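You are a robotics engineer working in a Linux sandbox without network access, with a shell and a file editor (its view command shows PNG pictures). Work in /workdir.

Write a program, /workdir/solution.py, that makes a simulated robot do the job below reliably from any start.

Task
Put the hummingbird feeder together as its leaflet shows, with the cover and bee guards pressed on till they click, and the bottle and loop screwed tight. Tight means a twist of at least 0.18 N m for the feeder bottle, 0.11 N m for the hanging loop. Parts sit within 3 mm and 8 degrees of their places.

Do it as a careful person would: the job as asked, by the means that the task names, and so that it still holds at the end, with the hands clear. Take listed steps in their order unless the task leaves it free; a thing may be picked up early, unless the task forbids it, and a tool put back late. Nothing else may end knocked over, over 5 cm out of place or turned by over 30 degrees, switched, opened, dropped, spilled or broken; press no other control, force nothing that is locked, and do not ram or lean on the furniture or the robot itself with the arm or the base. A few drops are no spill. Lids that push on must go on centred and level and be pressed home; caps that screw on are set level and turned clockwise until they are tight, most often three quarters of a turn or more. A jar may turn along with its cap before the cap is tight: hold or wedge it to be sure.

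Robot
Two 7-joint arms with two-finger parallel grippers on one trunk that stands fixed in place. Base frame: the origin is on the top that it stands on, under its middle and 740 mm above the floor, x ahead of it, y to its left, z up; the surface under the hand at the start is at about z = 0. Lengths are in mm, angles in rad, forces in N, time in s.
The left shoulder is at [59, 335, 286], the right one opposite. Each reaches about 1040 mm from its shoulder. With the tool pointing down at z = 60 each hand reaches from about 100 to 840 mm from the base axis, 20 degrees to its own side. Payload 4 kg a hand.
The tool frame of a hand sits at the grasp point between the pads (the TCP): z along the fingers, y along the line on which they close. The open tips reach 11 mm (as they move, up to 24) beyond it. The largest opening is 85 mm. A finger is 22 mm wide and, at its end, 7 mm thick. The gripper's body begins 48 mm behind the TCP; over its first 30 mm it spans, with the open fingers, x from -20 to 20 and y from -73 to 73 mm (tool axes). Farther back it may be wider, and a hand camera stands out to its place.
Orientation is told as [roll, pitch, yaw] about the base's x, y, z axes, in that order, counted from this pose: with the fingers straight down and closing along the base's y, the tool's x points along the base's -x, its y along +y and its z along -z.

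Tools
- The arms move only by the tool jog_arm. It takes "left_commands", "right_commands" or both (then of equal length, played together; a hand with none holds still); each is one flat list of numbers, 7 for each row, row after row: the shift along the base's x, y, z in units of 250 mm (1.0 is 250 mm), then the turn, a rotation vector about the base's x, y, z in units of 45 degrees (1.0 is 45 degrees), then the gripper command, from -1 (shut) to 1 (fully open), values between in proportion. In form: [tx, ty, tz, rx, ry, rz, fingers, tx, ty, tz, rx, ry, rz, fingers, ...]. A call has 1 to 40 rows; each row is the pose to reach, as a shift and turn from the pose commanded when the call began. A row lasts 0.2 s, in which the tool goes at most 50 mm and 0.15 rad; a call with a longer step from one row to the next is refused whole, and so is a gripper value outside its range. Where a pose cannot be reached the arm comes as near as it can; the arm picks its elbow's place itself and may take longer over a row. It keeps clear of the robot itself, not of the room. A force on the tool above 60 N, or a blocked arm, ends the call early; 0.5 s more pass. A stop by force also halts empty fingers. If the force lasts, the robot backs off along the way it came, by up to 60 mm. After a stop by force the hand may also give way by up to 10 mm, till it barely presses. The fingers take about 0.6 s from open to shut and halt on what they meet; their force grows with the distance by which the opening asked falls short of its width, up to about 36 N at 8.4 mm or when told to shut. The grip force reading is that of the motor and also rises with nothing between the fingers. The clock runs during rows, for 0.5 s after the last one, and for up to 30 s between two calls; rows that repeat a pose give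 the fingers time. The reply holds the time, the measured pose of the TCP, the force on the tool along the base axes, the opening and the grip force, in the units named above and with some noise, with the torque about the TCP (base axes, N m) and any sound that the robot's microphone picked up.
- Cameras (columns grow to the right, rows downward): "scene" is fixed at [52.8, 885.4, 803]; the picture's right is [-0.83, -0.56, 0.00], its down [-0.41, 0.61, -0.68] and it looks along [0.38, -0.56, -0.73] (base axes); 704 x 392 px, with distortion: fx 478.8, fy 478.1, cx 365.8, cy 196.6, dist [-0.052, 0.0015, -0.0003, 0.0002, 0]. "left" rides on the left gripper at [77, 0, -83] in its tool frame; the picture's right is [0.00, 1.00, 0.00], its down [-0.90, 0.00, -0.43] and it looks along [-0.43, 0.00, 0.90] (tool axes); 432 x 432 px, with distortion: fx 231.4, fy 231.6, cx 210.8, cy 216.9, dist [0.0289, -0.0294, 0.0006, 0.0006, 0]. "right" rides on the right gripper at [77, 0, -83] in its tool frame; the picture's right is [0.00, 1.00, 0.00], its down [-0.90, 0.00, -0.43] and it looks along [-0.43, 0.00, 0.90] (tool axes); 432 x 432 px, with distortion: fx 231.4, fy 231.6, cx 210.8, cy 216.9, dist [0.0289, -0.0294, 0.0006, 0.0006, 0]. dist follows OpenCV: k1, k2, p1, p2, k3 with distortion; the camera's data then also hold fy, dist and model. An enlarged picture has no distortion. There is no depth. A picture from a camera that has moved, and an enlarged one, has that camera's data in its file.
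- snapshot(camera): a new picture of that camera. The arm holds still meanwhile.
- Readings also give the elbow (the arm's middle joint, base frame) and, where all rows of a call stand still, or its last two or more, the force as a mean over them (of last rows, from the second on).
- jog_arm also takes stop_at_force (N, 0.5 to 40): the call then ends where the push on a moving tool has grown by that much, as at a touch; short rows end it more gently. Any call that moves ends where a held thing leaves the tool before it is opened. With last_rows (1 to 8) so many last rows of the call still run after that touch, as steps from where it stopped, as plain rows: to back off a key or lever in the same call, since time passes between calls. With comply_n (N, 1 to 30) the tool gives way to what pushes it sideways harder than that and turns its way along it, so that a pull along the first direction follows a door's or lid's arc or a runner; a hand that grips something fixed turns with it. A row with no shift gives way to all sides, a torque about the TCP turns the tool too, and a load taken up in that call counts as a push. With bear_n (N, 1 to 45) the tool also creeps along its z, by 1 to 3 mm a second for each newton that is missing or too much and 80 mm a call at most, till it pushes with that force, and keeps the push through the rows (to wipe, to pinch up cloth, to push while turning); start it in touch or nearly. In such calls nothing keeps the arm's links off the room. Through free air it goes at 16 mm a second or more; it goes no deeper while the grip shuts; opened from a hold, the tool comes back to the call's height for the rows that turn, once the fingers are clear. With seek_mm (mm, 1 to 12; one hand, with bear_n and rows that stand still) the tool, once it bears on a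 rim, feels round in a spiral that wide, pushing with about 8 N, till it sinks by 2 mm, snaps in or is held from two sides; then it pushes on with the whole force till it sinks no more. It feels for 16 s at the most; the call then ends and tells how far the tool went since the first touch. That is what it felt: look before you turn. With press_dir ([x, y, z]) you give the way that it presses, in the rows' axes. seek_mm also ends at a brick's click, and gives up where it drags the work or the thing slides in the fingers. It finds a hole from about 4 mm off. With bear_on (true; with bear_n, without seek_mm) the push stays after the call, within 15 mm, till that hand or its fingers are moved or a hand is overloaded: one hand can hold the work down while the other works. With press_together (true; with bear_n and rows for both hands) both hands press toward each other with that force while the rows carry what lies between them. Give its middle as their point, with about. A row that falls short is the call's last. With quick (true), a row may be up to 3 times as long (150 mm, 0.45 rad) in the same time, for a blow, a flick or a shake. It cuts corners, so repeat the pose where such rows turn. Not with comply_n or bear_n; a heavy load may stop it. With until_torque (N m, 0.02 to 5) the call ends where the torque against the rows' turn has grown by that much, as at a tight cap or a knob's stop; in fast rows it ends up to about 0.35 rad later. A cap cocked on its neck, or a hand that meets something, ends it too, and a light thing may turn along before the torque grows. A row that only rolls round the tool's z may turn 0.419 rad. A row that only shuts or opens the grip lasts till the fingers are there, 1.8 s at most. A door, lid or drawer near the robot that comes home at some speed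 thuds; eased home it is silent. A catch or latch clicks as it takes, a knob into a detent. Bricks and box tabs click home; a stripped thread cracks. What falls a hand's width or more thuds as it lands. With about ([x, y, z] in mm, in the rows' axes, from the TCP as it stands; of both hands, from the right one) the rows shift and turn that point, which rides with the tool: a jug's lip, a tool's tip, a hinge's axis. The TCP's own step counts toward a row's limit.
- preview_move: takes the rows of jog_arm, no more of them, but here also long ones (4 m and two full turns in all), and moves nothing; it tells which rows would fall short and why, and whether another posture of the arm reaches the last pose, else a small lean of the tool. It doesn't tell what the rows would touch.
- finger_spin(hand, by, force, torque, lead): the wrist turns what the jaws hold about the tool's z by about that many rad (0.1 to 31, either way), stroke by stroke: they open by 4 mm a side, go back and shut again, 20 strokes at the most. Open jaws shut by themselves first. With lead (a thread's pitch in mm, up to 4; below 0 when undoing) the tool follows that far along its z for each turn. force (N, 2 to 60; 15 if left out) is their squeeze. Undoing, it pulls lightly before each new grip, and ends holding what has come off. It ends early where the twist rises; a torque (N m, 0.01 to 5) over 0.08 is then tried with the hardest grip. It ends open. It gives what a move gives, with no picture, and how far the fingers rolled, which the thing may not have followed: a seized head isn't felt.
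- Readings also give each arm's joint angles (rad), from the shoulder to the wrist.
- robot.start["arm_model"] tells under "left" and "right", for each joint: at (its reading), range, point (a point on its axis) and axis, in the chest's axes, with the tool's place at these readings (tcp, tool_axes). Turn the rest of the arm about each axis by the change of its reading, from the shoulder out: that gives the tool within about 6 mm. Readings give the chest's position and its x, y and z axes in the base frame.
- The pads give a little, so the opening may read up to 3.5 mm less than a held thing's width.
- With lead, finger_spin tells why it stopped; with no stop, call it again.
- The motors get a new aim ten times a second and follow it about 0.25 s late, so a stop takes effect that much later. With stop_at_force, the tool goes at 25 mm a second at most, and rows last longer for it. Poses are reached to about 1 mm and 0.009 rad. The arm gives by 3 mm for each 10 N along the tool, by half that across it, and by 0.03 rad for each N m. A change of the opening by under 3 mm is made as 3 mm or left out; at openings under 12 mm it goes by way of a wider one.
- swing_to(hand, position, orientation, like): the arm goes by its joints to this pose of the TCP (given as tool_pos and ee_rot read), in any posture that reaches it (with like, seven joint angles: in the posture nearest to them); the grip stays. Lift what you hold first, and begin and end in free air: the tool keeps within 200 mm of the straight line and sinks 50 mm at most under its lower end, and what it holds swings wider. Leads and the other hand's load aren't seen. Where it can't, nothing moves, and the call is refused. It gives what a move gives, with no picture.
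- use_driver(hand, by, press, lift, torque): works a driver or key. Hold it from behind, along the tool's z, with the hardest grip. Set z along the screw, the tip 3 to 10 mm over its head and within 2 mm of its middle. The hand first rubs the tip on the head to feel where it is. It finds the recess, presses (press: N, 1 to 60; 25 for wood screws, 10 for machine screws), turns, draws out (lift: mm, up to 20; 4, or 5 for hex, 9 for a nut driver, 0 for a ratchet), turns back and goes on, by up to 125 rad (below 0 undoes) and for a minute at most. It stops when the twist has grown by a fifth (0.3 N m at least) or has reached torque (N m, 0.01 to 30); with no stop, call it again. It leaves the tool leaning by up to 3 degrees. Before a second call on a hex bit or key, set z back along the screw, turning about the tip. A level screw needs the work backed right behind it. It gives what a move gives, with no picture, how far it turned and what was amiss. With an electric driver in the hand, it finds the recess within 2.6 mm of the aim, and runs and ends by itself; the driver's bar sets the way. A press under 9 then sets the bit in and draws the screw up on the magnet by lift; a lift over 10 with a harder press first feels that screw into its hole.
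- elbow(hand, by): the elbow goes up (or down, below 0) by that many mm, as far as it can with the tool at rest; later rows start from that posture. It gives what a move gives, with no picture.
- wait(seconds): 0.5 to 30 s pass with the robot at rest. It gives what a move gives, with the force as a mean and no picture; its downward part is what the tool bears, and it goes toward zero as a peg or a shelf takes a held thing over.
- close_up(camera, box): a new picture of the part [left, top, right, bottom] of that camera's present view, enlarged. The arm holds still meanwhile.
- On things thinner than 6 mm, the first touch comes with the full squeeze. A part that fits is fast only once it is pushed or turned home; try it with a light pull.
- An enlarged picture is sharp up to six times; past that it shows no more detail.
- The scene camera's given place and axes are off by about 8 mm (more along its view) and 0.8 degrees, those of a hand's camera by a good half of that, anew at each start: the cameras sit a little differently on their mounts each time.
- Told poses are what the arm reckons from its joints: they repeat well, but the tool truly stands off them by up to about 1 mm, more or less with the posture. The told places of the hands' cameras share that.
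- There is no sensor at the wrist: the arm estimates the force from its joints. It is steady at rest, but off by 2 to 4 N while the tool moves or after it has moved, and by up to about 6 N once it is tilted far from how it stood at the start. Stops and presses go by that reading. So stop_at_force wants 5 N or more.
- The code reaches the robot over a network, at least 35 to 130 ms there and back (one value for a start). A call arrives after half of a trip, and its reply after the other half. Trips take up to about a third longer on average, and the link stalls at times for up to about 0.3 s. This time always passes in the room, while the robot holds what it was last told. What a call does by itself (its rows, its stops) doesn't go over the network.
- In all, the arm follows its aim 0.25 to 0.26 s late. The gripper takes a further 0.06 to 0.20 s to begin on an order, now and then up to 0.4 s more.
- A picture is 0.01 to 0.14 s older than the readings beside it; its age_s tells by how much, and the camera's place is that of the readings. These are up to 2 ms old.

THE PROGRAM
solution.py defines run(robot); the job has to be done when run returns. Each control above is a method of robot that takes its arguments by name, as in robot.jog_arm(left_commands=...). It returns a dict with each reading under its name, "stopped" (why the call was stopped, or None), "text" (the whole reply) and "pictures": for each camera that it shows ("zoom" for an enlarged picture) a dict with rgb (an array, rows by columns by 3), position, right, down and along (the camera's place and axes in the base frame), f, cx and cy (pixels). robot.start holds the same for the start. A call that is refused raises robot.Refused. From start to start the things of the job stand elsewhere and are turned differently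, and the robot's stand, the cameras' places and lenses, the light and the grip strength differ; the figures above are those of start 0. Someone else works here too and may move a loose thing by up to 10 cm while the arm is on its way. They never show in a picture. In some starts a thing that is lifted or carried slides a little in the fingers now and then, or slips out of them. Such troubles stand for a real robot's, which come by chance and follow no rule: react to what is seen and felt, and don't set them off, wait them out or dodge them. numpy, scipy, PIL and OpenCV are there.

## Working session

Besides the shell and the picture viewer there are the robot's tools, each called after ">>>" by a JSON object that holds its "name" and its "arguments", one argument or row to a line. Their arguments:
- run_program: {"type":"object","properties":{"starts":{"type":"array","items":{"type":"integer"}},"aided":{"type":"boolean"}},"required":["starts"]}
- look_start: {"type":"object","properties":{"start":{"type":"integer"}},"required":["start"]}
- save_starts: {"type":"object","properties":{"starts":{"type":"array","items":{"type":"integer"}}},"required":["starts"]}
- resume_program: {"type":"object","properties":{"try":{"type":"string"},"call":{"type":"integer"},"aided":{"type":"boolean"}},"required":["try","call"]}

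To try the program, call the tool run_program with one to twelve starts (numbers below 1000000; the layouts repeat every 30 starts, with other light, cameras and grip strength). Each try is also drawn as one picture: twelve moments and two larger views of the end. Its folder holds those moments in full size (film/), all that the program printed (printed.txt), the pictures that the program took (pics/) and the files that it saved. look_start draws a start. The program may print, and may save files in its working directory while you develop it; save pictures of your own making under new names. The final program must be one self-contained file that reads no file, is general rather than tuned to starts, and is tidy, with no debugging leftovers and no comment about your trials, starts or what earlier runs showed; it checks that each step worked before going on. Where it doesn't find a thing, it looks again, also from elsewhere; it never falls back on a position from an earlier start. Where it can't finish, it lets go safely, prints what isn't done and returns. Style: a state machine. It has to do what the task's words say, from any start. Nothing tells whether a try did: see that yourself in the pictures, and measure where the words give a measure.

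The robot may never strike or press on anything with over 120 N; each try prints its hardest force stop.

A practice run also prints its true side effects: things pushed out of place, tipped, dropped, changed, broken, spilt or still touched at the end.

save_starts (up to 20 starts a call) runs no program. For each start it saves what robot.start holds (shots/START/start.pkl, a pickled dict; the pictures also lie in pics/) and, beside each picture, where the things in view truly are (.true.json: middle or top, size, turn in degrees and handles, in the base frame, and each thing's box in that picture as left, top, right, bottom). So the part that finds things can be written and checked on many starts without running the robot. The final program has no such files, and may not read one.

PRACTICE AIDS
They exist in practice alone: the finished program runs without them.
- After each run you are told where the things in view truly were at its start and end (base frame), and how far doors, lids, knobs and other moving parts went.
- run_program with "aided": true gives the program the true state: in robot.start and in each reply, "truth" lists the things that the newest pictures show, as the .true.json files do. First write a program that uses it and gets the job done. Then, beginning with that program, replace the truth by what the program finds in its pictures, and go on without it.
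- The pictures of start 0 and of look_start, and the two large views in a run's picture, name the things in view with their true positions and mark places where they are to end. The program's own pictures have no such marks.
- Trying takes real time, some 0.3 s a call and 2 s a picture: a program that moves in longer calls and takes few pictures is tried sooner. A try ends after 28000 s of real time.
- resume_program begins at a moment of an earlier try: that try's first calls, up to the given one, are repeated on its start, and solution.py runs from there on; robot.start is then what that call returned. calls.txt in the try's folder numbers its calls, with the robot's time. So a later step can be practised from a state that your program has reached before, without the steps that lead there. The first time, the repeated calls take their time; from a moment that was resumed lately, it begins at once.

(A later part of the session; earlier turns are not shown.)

View /workdir/dev/a.png

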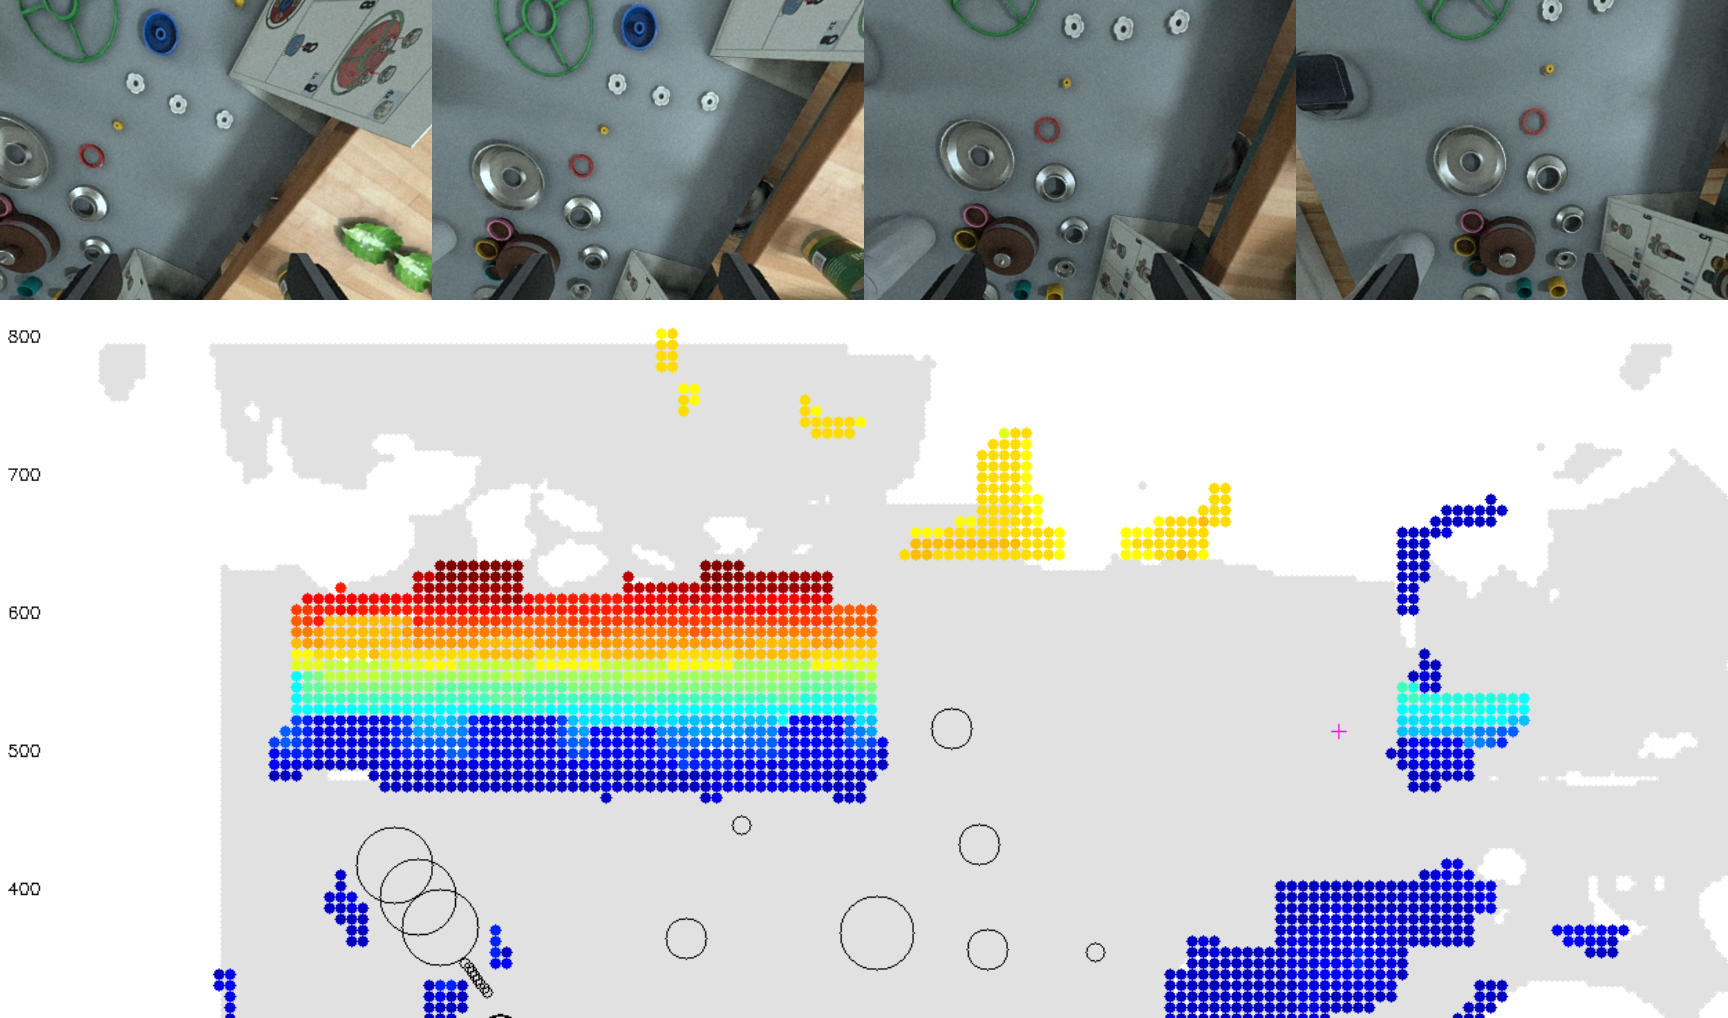

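```bash
cd /workdir; grep "located hanging" runs/038_start{2,5,6,7,8,13}/log.txt | sed 's/runs.038_//; s/log.txt://; s/located hanging loop//' | cut -c1-150; cat src/f_fit.py | sed -n 1,176p
```

```text
start2/    [383.4  38.3  10. ] yaw 123 up 0.0 T [383.0, 39.0, 10.0] d=[-0.4  0.7  0. ] yaw -147.0 tilt 90 z [0.0, 20.0]
start2/    [319.7  13.6   8.3] yaw -147 up -0.3 T [319.0, 14.0, 8.0] d=[-0.7  0.4 -0.3] yaw -59.0 tilt 105 z [-10.0, 26.0]
start2/    [317.   36.8   8.3] yaw -142 up -0.3 T [317.0, 37.0, 8.0] d=[-0.   0.2 -0.3] yaw 127.0 tilt 105 z [-10.0, 26.0]
start2/    [317.1  37.    8.3] yaw -142 up -0.3 T [317.0, 37.0, 8.0] d=[-0.1  0.  -0.3] yaw 127.0 tilt 105 z [-10.0, 26.0]
start2/    [356.5  13.6  21. ] yaw 71 up 1.0 T [356.0, 14.0, 21.0] d=[-0.5  0.4  0. ] yaw -18.0 tilt 0 z [0.0, 43.0]
start5/    [488.7 138.   10. ] yaw 29 up 0.0 T [488.0, 138.0, 10.0] d=[-0.7  0.   0. ] yaw 119.0 tilt 90 z [0.0, 20.0]
start5/    [352.6  13.5   8.3] yaw -148 up -0.3 T [352.0, 13.0, 8.0] d=[-0.6 -0.5 -0.3] yaw -60.0 tilt 105 z [-10.0, 26.0]
start5/    [339.3  22.8  10. ] yaw -153 up 0.0 T [356.0, 32.0, 8.0] d=[16.7  9.2 -2. ] yaw 128.0 tilt 105 z [-10.0, 26.0]
start5/    [337.1  24.9  10. ] yaw -161 up 0.0 T [356.0, 32.0, 8.0] d=[18.9  7.1 -2. ] yaw 128.0 tilt 105 z [-10.0, 26.0]
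start5/    [357.   31.9   8.3] yaw -145 up -0.3 T [356.0, 32.0, 8.0] d=[-1.   0.1 -0.3] yaw 128.0 tilt 105 z [-10.0, 26.0]
start5/    [356.7  31.5   8.3] yaw -144 up -0.3 T [356.0, 32.0, 8.0] d=[-0.7  0.5 -0.3] yaw 128.0 tilt 105 z [-10.0, 26.0]
start5/    [356.9  61.6   9.8] yaw -134 up -0.1 T [357.0, 63.0, 10.0] d=[0.1 1.4 0.2] yaw 133.0 tilt 94 z [-8.0, 27.0]
start5/    [391.5  19.2  21. ] yaw -69 up 1.0 T [391.0, 19.0, 21.0] d=[-0.5 -0.2  0. ] yaw -159.0 tilt 0 z [0.0, 43.0]
start5/    [391.5  19.4  21. ] yaw -69 up 1.0 T [391.0, 19.0, 21.0] d=[-0.5 -0.4  0. ] yaw -159.0 tilt 0 z [0.0, 43.0]
start6/    [453.6 446.5  10. ] yaw 12 up 0.0 T [455.0, 448.0, 10.0] d=[1.4 1.5 0. ] yaw 102.0 tilt 90 z [0.0, 20.0]
start6/    [434.6 449.    8.3] yaw 88 up -0.3 T [435.0, 451.0, 8.0] d=[ 0.4  2.  -0.3] yaw 180.0 tilt 105 z [-10.0, 26.0]
start6/    [458.2 361.9   8.3] yaw -150 up -0.3 T [459.0, 362.0, 8.0] d=[ 0.8  0.1 -0.3] yaw 125.0 tilt 105 z [-10.0, 26.0]
start6/    [452.4 364.1   8.3] yaw -89 up -0.3 T [452.0, 364.0, 8.0] d=[-0.4 -0.1 -0.3] yaw -177.0 tilt 105 z [-10.0, 26.0]
start6/    [466.8 366.9   8.3] yaw -92 up -0.3 T [467.0, 367.0, 8.0] d=[ 0.2  0.1 -0.3] yaw -3.0 tilt 107 z [-9.0, 26.0]
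start6/    [466.8 368.    8.3] yaw -92 up -0.3 T [467.0, 367.0, 8.0] d=[ 0.2 -1.  -0.3] yaw -3.0 tilt 107 z [-9.0, 26.0]
start6/    [467.6 399.4  21. ] yaw -83 up 1.0 T [468.0, 400.0, 21.0] d=[0.4 0.6 0. ] yaw 7.0 tilt 0 z [0.0, 43.0]
start7/    [485.7 265.6  10. ] yaw 15 up 0.0 T [487.0, 266.0, 10.0] d=[1.3 0.4 0. ] yaw 105.0 tilt 90 z [0.0, 20.0]
start7/    [355.2 324.5   8.3] yaw 85 up -0.3 T [356.0, 323.0, 8.0] d=[ 0.8 -1.5 -0.3] yaw 179.0 tilt 105 z [-10.0, 26.0]
start7/    [372.5 317.2  10. ] yaw 98 up 0.0 T [376.0, 296.0, 10.0] d=[  3.5 -21.2   0. ] yaw -179.0 tilt 90 z [-7.0, 26.0]
start7/    [374. 313.  10.] yaw 95 up 0.0 T [376.0, 296.0, 10.0] d=[  2. -17.   0.] yaw -179.0 tilt 90 z [-7.0, 26.0]
start7/    [372.  314.1  10. ] yaw 99 up 0.0 T [376.0, 296.0, 10.0] d=[  4.  -18.1   0. ] yaw -179.0 tilt 90 z [-7.0, 26.0]
start7/    [387.7 281.9   8.3] yaw 172 up -0.3 T [388.0, 283.0, 8.0] d=[ 0.3  1.1 -0.3] yaw -102.0 tilt 105 z [-10.0, 26.0]
start7/    [421.1 300.1   9.8] yaw 54 up -0.1 T [422.0, 305.0, 8.0] d=[ 0.9  4.9 -1.8] yaw 148.0 tilt 105 z [-10.0, 26.0]
start7/    [453.4 315.6  21. ] yaw 123 up 1.0 T [454.0, 316.0, 21.0] d=[0.6 0.4 0. ] yaw -147.0 tilt 0 z [0.0, 43.0]
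start7/    [453.1 315.8  21. ] yaw 123 up 1.0 T [454.0, 316.0, 21.0] d=[0.9 0.2 0. ] yaw -147.0 tilt 0 z [0.0, 43.0]
start8/    [432.6 -13.3  10. ] yaw 172 up 0.0 T [433.0, -13.0, 10.0] d=[0.4 0.3 0. ] yaw -98.0 tilt 90 z [0.0, 20.0]
start8/    [371.3  77.4  21. ] yaw 59 up 1.0 T [372.0, 77.0, 21.0] d=[ 0.7 -0.4  0. ] yaw 150.0 tilt 0 z [0.0, 43.0]
start8/    [474.5 199.2   9.8] yaw 89 up -0.1 T [475.0, 200.0, 10.0] d=[0.5 0.8 0.2] yaw -3.0 tilt 94 z [-8.0, 27.0]
start8/    [474.4 199.4   9.8] yaw 89 up -0.1 T [475.0, 200.0, 10.0] d=[0.6 0.6 0.2] yaw -3.0 tilt 94 z [-8.0, 27.0]
start8/    [474.4 199.1   9.8] yaw 89 up -0.1 T [475.0, 200.0, 10.0] d=[0.6 0.9 0.2] yaw -3.0 tilt 94 z [-8.0, 27.0]
start8/    [474.6 199.2   9.8] yaw 89 up -0.1 T [475.0, 200.0, 10.0] d=[0.4 0.8 0.2] yaw -3.0 tilt 94 z [-8.0, 27.0]
start8/    [474.4 199.3   9.8] yaw 89 up -0.1 T [475.0, 200.0, 10.0] d=[0.6 0.7 0.2] yaw -3.0 tilt 94 z [-8.0, 27.0]
start8/    [474.5 199.3   9.8] yaw 89 up -0.1 T [475.0, 200.0, 10.0] d=[0.5 0.7 0.2] yaw -3.0 tilt 94 z [-8.0, 27.0]
start8/    [474.3 199.2   9.8] yaw 89 up -0.1 T [475.0, 200.0, 10.0] d=[0.7 0.8 0.2] yaw -3.0 tilt 94 z [-8.0, 27.0]
start8/    [474.6 199.2   9.8] yaw 90 up -0.1 T [475.0, 200.0, 10.0] d=[0.4 0.8 0.2] yaw -3.0 tilt 94 z [-8.0, 27.0]
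start8/    [474.9 199.5   9.8] yaw 89 up -0.1 T [475.0, 200.0, 10.0] d=[0.1 0.5 0.2] yaw -3.0 tilt 94 z [-8.0, 27.0]
start8/    [474.4 199.1   9.8] yaw 89 up -0.1 T [475.0, 200.0, 10.0] d=[0.6 0.9 0.2] yaw -3.0 tilt 94 z [-8.0, 27.0]
start13/    [487.8 616.1  10. ] yaw 28 up 0.0 T [488.0, 616.0, 10.0] d=[ 0.2 -0.1  0. ] yaw 118.0 tilt 90 z [0.0, 20.0]
start13/    [421.9 569.2   9.8] yaw 91 up -0.1 T [421.0, 577.0, 8.0] d=[-0.9  7.8 -1.8] yaw -180.0 tilt 105 z [-10.0, 26.0]
start13/    [434.5 539.   21. ] yaw 147 up 1.0 T [434.0, 539.0, 21.0] d=[-0.5 -0.   0. ] yaw -122.0 tilt 0 z [0.0, 43.0]
start13/    [413.  325.5 192. ] yaw 57 up 1.0 T [413.0, 325.0, 192.0] d=[-0.  -0.5  0. ] yaw 149.0 tilt 0 z [171.0, 214.0]
start13/    [413.4 325.6 192. ] yaw 58 up 1.0 T [413.0, 325.0, 192.0] d=[-0.4 -0.6  0. ] yaw 149.0 tilt 0 z [171.0, 214.0]
start13/    [417.2 326.4 192. ] yaw 44 up 1.0 T [417.0, 326.0, 192.0] d=[-0.2 -0.4  0. ] yaw -47.0 tilt 0 z [171.0, 214.0]
start13/    [417.2 326.2 192. ] yaw 43 up 1.0 T [417.0, 326.0, 192.0] d=[-0.2 -0.2  0. ] yaw -47.0 tilt 0 z [171.0, 214.0]
start13/    [418.6 326.1 192. ] yaw -32 up 1.0 T [418.0, 326.0, 192.0] d=[-0.6 -0.1  0. ] yaw 59.0 tilt 0 z [171.0, 214.0]
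start13/    [418.7 326.3 192. ] yaw -32 up 1.0 T [418.0, 326.0, 192.0] d=[-0.7 -0.3  0. ] yaw 59.0 tilt 0 z [171.0, 214.0]
start13/    [420.8 325.9 192. ] yaw -51 up 1.0 T [421.0, 326.0, 192.0] d=[0.2 0.1 0. ] yaw -140.0 tilt 0 z [171.0, 214.0]
start13/    [422.2 324.8 192. ] yaw 63 up 1.0 T [422.0, 324.0, 192.0] d=[-0.2 -0.8  0. ] yaw -26.0 tilt 0 z [171.0, 214.0]
start13/    [421.9 324.9 192. ] yaw 63 up 1.0 T [422.0, 324.0, 192.0] d=[ 0.1 -0.9  0. ] yaw -26.0 tilt 0 z [171.0, 214.0]
start13/    [422.5 327.1 192. ] yaw 42 up 1.0 T [422.0, 327.0, 192.0] d=[-0.5 -0.1  0. ] yaw 133.0 tilt 0 z [171.0, 214.0]
start13/    [422.6 327.2 192. ] yaw 42 up 1.0 T [422.0, 327.0, 192.0] d=[-0.6 -0.2  0. ] yaw 133.0 tilt 0 z [171.0, 214.0]
start13/    [425.8 327.8 192. ] yaw -24 up 1.0 T [426.0, 327.0, 192.0] d=[ 0.2 -0.8  0. ] yaw -114.0 tilt 0 z [171.0, 214.0]
start13/    [425.9 327.6 192. ] yaw 154 up 1.0 T [426.0, 327.0, 192.0] d=[ 0.1 -0.6  0. ] yaw -114.0 tilt 0 z [171.0, 214.0]
# --------------------------------------------------------------------------- fitting outlines to a picture

CUES = ("red", "yellow", "green", "blue", "white", "black", "hole", "rich", "pale")


@dataclass
class Outline:
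    """Points on the edges that a shape should show, their outward directions and the cue inside each."""
    points: np.ndarray
    normals: np.ndarray
    cues: np.ndarray

    def __len__(self):
        return len(self.cues)


@dataclass
class Fit:
    frame: Frame
    support: float      # the share of the outline that the picture bears out
    length: float       # how much of the outline that is, in mm
    doubt: np.ndarray   # standard errors of the shift and the turn


class Photo:
    """A view made ready for fitting."""

    def __init__(self, view, gains):
        self.view = view
        self.rgb = cv2.GaussianBlur(view.rgb.astype(np.float32) * gains, (0, 0), 0.8) + 4
        maps = tint_maps(self.rgb, 0.16)
        maps["white"] = np.log(self.rgb.min(2)) / 0.25
        maps["black"] = maps["hole"] = -np.log(self.rgb.max(2)) / 0.45
        maps["pale"] = self.rgb.min(2) / self.rgb.max(2) / 0.2
        maps["rich"] = -maps["pale"]
        self.cues = np.array([maps[name] for name in CUES], np.float32)
        self.hand = self.mask([view.tool.apply(points) for points in hand_pieces(view.gap)])

    def hull(self, points):
        pixels = np.clip(self.view.project(points), -4000, 4000)
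        return pixels, cv2.convexHull(pixels.astype(np.float32), returnPoints=False, clockwise=False)[:, 0]

    def mask(self, clouds, margin=0.0):
        """The pixels that convex pieces hide, with a margin in mm round them."""
        mask = np.zeros(self.rgb.shape[:2], np.uint8)
        for pixels, order in map(self.hull, clouds):
            cv2.fillConvexPoly(mask, np.round(pixels[order]).astype(np.int32), 1)
        return cv2.distanceTransform(1 - mask, cv2.DIST_L2, 3) <= margin * self.view.scale(self.view.tool.p)

    def outline(self, shape, frame, hidden, spacing=3.5):
        """The visible edges of a shape, a list of convex pieces (cue, points) that is painted from far to near."""
        eye = frame.inverse().apply(self.view.camera.p)[2]
        depths = []
        for cue, points in shape:
            depths.append(depths[-1] if cue == "hole" else abs(points[:, 2].mean() - eye))
        shape = [shape[k] for k in np.argsort(np.negative(depths), kind="stable")]
        painted, found = np.full(hidden.shape, -1, np.int16), []
        for number, (cue, points) in enumerate(shape):
            pixels, order = self.hull(frame.apply(points))
            cv2.fillConvexPoly(painted, np.round(pixels[order] * 8).astype(np.int32), number, shift=3)
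            if cue in CUES:
                order = np.r_[order, order[0]]
                sides = np.diff(pixels[order], axis=0)
                run = np.r_[0, np.cumsum(np.linalg.norm(sides, axis=1) + 1e-6)]
                at = np.interp(np.arange(spacing / 2, run[-1], spacing), run, np.arange(len(run)))
                k = np.minimum(at.astype(int), len(sides) - 1)
                share = (at - k)[:, None]
                found.append(np.c_[points[order[k]] * (1 - share) + points[order[k + 1]] * share,
                                   sides[k, ::-1] * [1, -1] / np.diff(run)[k, None], np.full(len(k), number)])
        found = np.vstack(found)
        points, normals, numbers = found[:, :3], found[:, 3:5], found[:, 5].astype(int)
        pixels = self.view.project(frame.apply(points))
        keep = np.all((pixels > 5) & (pixels < np.subtract(hidden.shape[::-1], 6)), 1)
        points, normals, numbers, pixels = points[keep], normals[keep], numbers[keep], pixels[keep]
        inside, outside = (tuple(np.round(pixels + d * normals).astype(int).T[::-1]) for d in (-1.5, 3))
        cues = np.array([CUES.index(cue) if cue in CUES else -1 for cue, _ in shape] + [-2])
        keep = ((painted[inside] <= numbers) & (painted[outside] < numbers) & (cues[painted[outside]] != cues[numbers])
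                & ~hidden[inside] & ~hidden[outside])
        return Outline(points[keep], normals[keep], cues[numbers[keep]])

    def cue_at(self, cues, pixels):
        cols, rows = (np.clip(np.round(pixels[..., k]).astype(int), 0, self.cues.shape[2 - k] - 1) for k in (0, 1))
        return self.cues[cues[:, None], rows, cols]

    def edges(self, outline, pixels, reach):
        """How far out from each pixel its edge lies, and whether there is one."""
        steps = np.arange(-reach - 4, reach + 5)
        spots = pixels[:, None] + outline.normals[:, None] * steps[:, None]
        profile = self.cue_at(outline.cues, spots)
        drop = profile[:, 2:-6] + profile[:, 1:-7] - profile[:, 6:-2] - profile[:, 7:-1]
        best = (np.minimum(drop / 2, 1.5) * (1 - 0.3 * (steps[4:-4] / reach) ** 2)).argmax(1)
        colours = np.nan_to_num(np.sqrt(sample(self.rgb, spots)))
        slope = np.linalg.norm(colours[:, 2:] - colours[:, :-2], axis=2)
        row = np.arange(len(best))
        peak = best + 1 + slope[row[:, None], best[:, None] + np.arange(1, 6)].argmax(1)
        a, b, c = (slope[row, peak + k] for k in (-1, 0, 1))
        fine = np.clip((a - c) / (2 * np.minimum(a - 2 * b + c, -1e-6)), -0.5, 0.5)
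        return steps[peak + 1] + fine, drop[row, best] > 0.7

    def search(self, shape, frames, reach, hidden):
        """The frame, and its level shift within reach, whose outline matches best."""
        best = (-math.inf, frames[0])
        for frame in frames:
            outline = self.outline(shape, frame, hidden, 5)
            if len(outline) < 8:
                continue
            points = frame.apply(outline.points)
            middle = points.mean(0)
            scale = self.view.scale(middle)
            step = max(2.0, 0.8 * scale, reach * scale / 14)
            grid = np.arange(-round(reach * scale / step), round(reach * scale / step) + 1) * step / scale
            shifts = np.array([(x, y, 0) for x in grid for y in grid if math.hypot(x, y) <= reach * 1.05])
            pixels = self.view.project(points[:, None] + shifts)
            band = outline.normals[:, None] * max(2.5, 0.8 * step)
            drop = self.cue_at(outline.cues, pixels - band) - self.cue_at(outline.cues, pixels + band)
            scores = np.clip(drop, -0.5, 1).mean(0)
            best = max(best, (scores.max(), frame.moved(shifts[scores.argmax()])), key=lambda hit: hit[0])
        return best[1]

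    def fit(self, shape, frame, slack, hidden, reach=2.5, axes=np.eye(3), pivot=0.0):
        """Moves the frame till the outline lies on the edges.

        Slack holds the likely errors of the frame along and about the axes, at the height pivot of the shape.
        """
        slack, start, change = np.array(slack, float), frame, np.zeros(6)
        centre = start.apply([0, 0, pivot])
        scale = self.view.scale(centre)

        def placed(x):
            turn = rotation(axes @ (x[3:] * slack[3:]))
            return Frame(centre + axes @ (x[:3] * slack[:3]) + turn @ (start.p - centre), turn @ start.R)

        for span in (reach, reach * 0.7, reach * 0.45, 0.7, 0.5):
            outline, span = self.outline(shape, frame, hidden), max(2, round(span * scale))
            if len(outline) < 8:
                return Fit(start, 0.0, 0.0, slack)
            pixels = self.view.project(frame.apply(outline.points))
            offset, there = self.edges(outline, pixels, span)
            moves = [self.view.project(placed(change + 0.01 * unit).apply(outline.points)) for unit in np.eye(6)]
            slopes = ((np.array(moves) - pixels) * outline.normals).sum(2).T / 0.01
            step, noise = np.zeros(6), max(0.7, 0.15 * scale)
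            for width in np.geomspace(span, max(noise, span / 5), 5):
                weights = there / (1 + ((offset - slopes @ step) / width) ** 2) ** 2 / (4 * noise ** 2)
                stiffness = slopes.T @ (weights[:, None] * slopes) + np.eye(6)
                step = np.linalg.solve(stiffness, slopes.T @ (weights * offset) - change)
            change += step
            frame = placed(change)
        leeway = 0.4 + 0.009 * np.linalg.norm(outline.points - outline.points.mean(0), axis=1)
        agree = there & (np.abs(offset - slopes @ step) < np.maximum(1.3, leeway * scale))
        return Fit(frame, agree.mean(), agree.sum() * 3.5 / scale, slack * np.sqrt(np.diag(np.linalg.inv(stiffness))))


def mount_error(photos, shape, frame):
    """How the camera truly sits on the hand, from photos of one upright thing; and the miss that is left."""
    x = np.r_[np.zeros(6), frame.p[:2]]
    for reach in (12, 3, 0):
        error, sights = Frame(x[:3], rotation(x[3:6])), []
        for photo in photos:
            photo.view.camera, guess = photo.view.told @ error, upright([*x[6:], 0])
            if reach:
                guess = photo.search(shape, [guess], reach, photo.hand)
            fit = photo.fit(shape, guess, (3, 3, 0, 0, 0, 0), photo.hand, 1.5)
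            if fit.support > 0.4:
                local = photo.view.camera.inverse().apply(fit.frame.apply([0, 0, 10]))
                sights.append((photo.view.told, local[:2] / local[2]))

        def misses(x):
            error = Frame(x[:3], rotation(x[3:6]))
            seen = [(told @ error).inverse().apply([*x[6:], 10]) for told, _ in sights]
            return np.r_[np.ravel([p[:2] - p[2] * ray for p, (_, ray) in zip(seen, sights)]), x[:3] / 25, x[3:6] * 20]

        result = optimize.least_squares(misses, x, loss="soft_l1", f_scale=0.4, x_scale=[1, 1, 1, .005, .005, .005, 1, 1])
        x = result.x
    if len(sights) < 0.8 * len(photos):
        return None, math.inf
    return Frame(x[:3], rotation(x[3:6])), float(np.sqrt(np.mean(result.fun[:-6] ** 2)))
```

```bash
cd /workdir; grep "fit #48[58]\.\|fit #475\." runs/038_start5/log.txt | cut -c1-130 | head -32; python - <<'EOF'
import cv2,numpy as np
f=['038_start5/fit_0475_075','038_start5/fit_0475_057','038_start5/fit_0485_075','038_start5/fit_0485_079','038_start7/fit_0480_081','038_start7/fit_0470_063','038_start13/fit_0519_077','038_start13/fit_0478_055']
ims=[cv2.imread('/workdir/runs/%s.jpg'%n) for n in f]
ims=[i for i in ims if i is not None][:8]
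while len(ims)<8: ims.append(ims[0]*0)
cv2.imwrite('/workdir/dev/a.png',np.vstack([np.hstack(ims[:4]),np.hstack(ims[4:])]))
EOF
```

```text
   fit #475.53 lying sup 0.61 len 53 reach 8 [359.7  20.3  10. ] bearing -156 rise 0.00 roll 0.00
   fit #475.54 lying sup 0.54 len 48 reach 22 [337.1   4.3  10. ] bearing -151 rise 0.00 roll 0.00
   fit #475.55 lying sup 0.59 len 49 reach 22 [357.   18.2   9.8] bearing -154 rise -0.07 roll 0.64
   fit #475.56 lying sup 0.61 len 52 reach 22 [358.2  15.7   9.8] bearing -144 rise -0.07 roll -0.64
   fit #475.57 lying sup 0.69 len 99 reach 22 [352.6  13.5   8.3] bearing -148 rise -0.28 roll 0.00
   fit #475.62 lying sup 0.53 len 49 reach 22 [355.1  12.4  10. ] bearing 19 rise 0.00 roll 0.00
   fit #475.63 lying sup 0.57 len 49 reach 22 [355.2  14.3   9.8] bearing 26 rise -0.07 roll 0.64
   fit #475.64 lying sup 0.50 len 44 reach 22 [355.1  14.1   9.8] bearing 25 rise -0.07 roll -0.64
   fit #475.67 lying sup 0.57 len 49 reach 22 [355.2  14.3   9.8] bearing 26 rise -0.07 roll 0.64
   fit #475.68 lying sup 0.51 len 44 reach 22 [355.1  14.    9.8] bearing 24 rise -0.07 roll -0.64
   fit #475.74 sup 0.40 len 52 reach 22 [367.7  23.    0. ] moved [12.   9.5  0. ] yaw 103.0 doubt 0.18 0.12 0.025 0.1s
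   fit #485.75 lying sup 0.31 len 43 reach 8 [358.4  22.1   8.3] bearing 179 rise -0.28 roll 0.00
   fit #485.76 lying sup 0.59 len 54 reach 22 [339.3  22.8  10. ] bearing -153 rise 0.00 roll 0.00
   fit #485.77 lying sup 0.56 len 47 reach 22 [362.2  36.3   9.8] bearing -148 rise -0.07 roll 0.64
   fit #485.78 lying sup 0.58 len 47 reach 22 [363.1  35.5   9.8] bearing -144 rise -0.07 roll -0.64
   fit #485.79 lying sup 0.51 len 72 reach 22 [352.9  28.9   8.3] bearing -146 rise -0.28 roll 0.00
   fit #485.85 lying sup 0.55 len 47 reach 22 [361.1  33.6   9.8] bearing 27 rise -0.07 roll 0.64
   fit #485.89 lying sup 0.53 len 45 reach 22 [356.3  29.2   9.8] bearing 38 rise -0.07 roll 0.64
   fit #485.96 sup 0.31 len 36 reach 22 [345.3  26.5   0. ] moved [-7.3 13.1  0. ] yaw 121.8 doubt 0.18 0.14 0.011 0.1s
   fit #488.97 lying sup 0.67 len 60 reach 8 [337.1  24.9  10. ] bearing -161 rise 0.00 roll 0.00
   fit #488.98 lying sup 0.66 len 58 reach 22 [337.3  24.5  10. ] bearing -158 rise 0.00 roll 0.00
   fit #488.100 lying sup 0.57 len 48 reach 22 [362.9  34.1   9.8] bearing -142 rise -0.07 roll -0.64
   fit #488.101 lying sup 0.66 len 89 reach 22 [357.   31.4   8.3] bearing -144 rise -0.28 roll 0.00
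   fit #488.107 lying sup 0.50 len 42 reach 22 [360.2  34.6   9.8] bearing 29 rise -0.07 roll 0.64
   fit #488.109 lying sup 0.52 len 39 reach 22 [358.1  30.6   8.3] bearing 18 rise -0.28 roll 0.00
   fit #488.111 lying sup 0.51 len 42 reach 22 [360.1  34.5   9.8] bearing 29 rise -0.07 roll 0.64
   fit #488.113 lying sup 0.51 len 39 reach 22 [358.1  30.5   8.3] bearing 17 rise -0.28 roll 0.00
   fit #488.118 sup 0.24 len 36 reach 22 [344.7  26.6   0. ] moved [5.4 3.7 0. ] yaw 82.9 doubt 0.24 0.14 0.016 0.3s[ WARN:0@0.011] global loadsave.cpp:275 findDecoder imread_('/workdir/runs/038_start5/fit_0475_075.jpg'): can't open/read file: check file path/integrity
```

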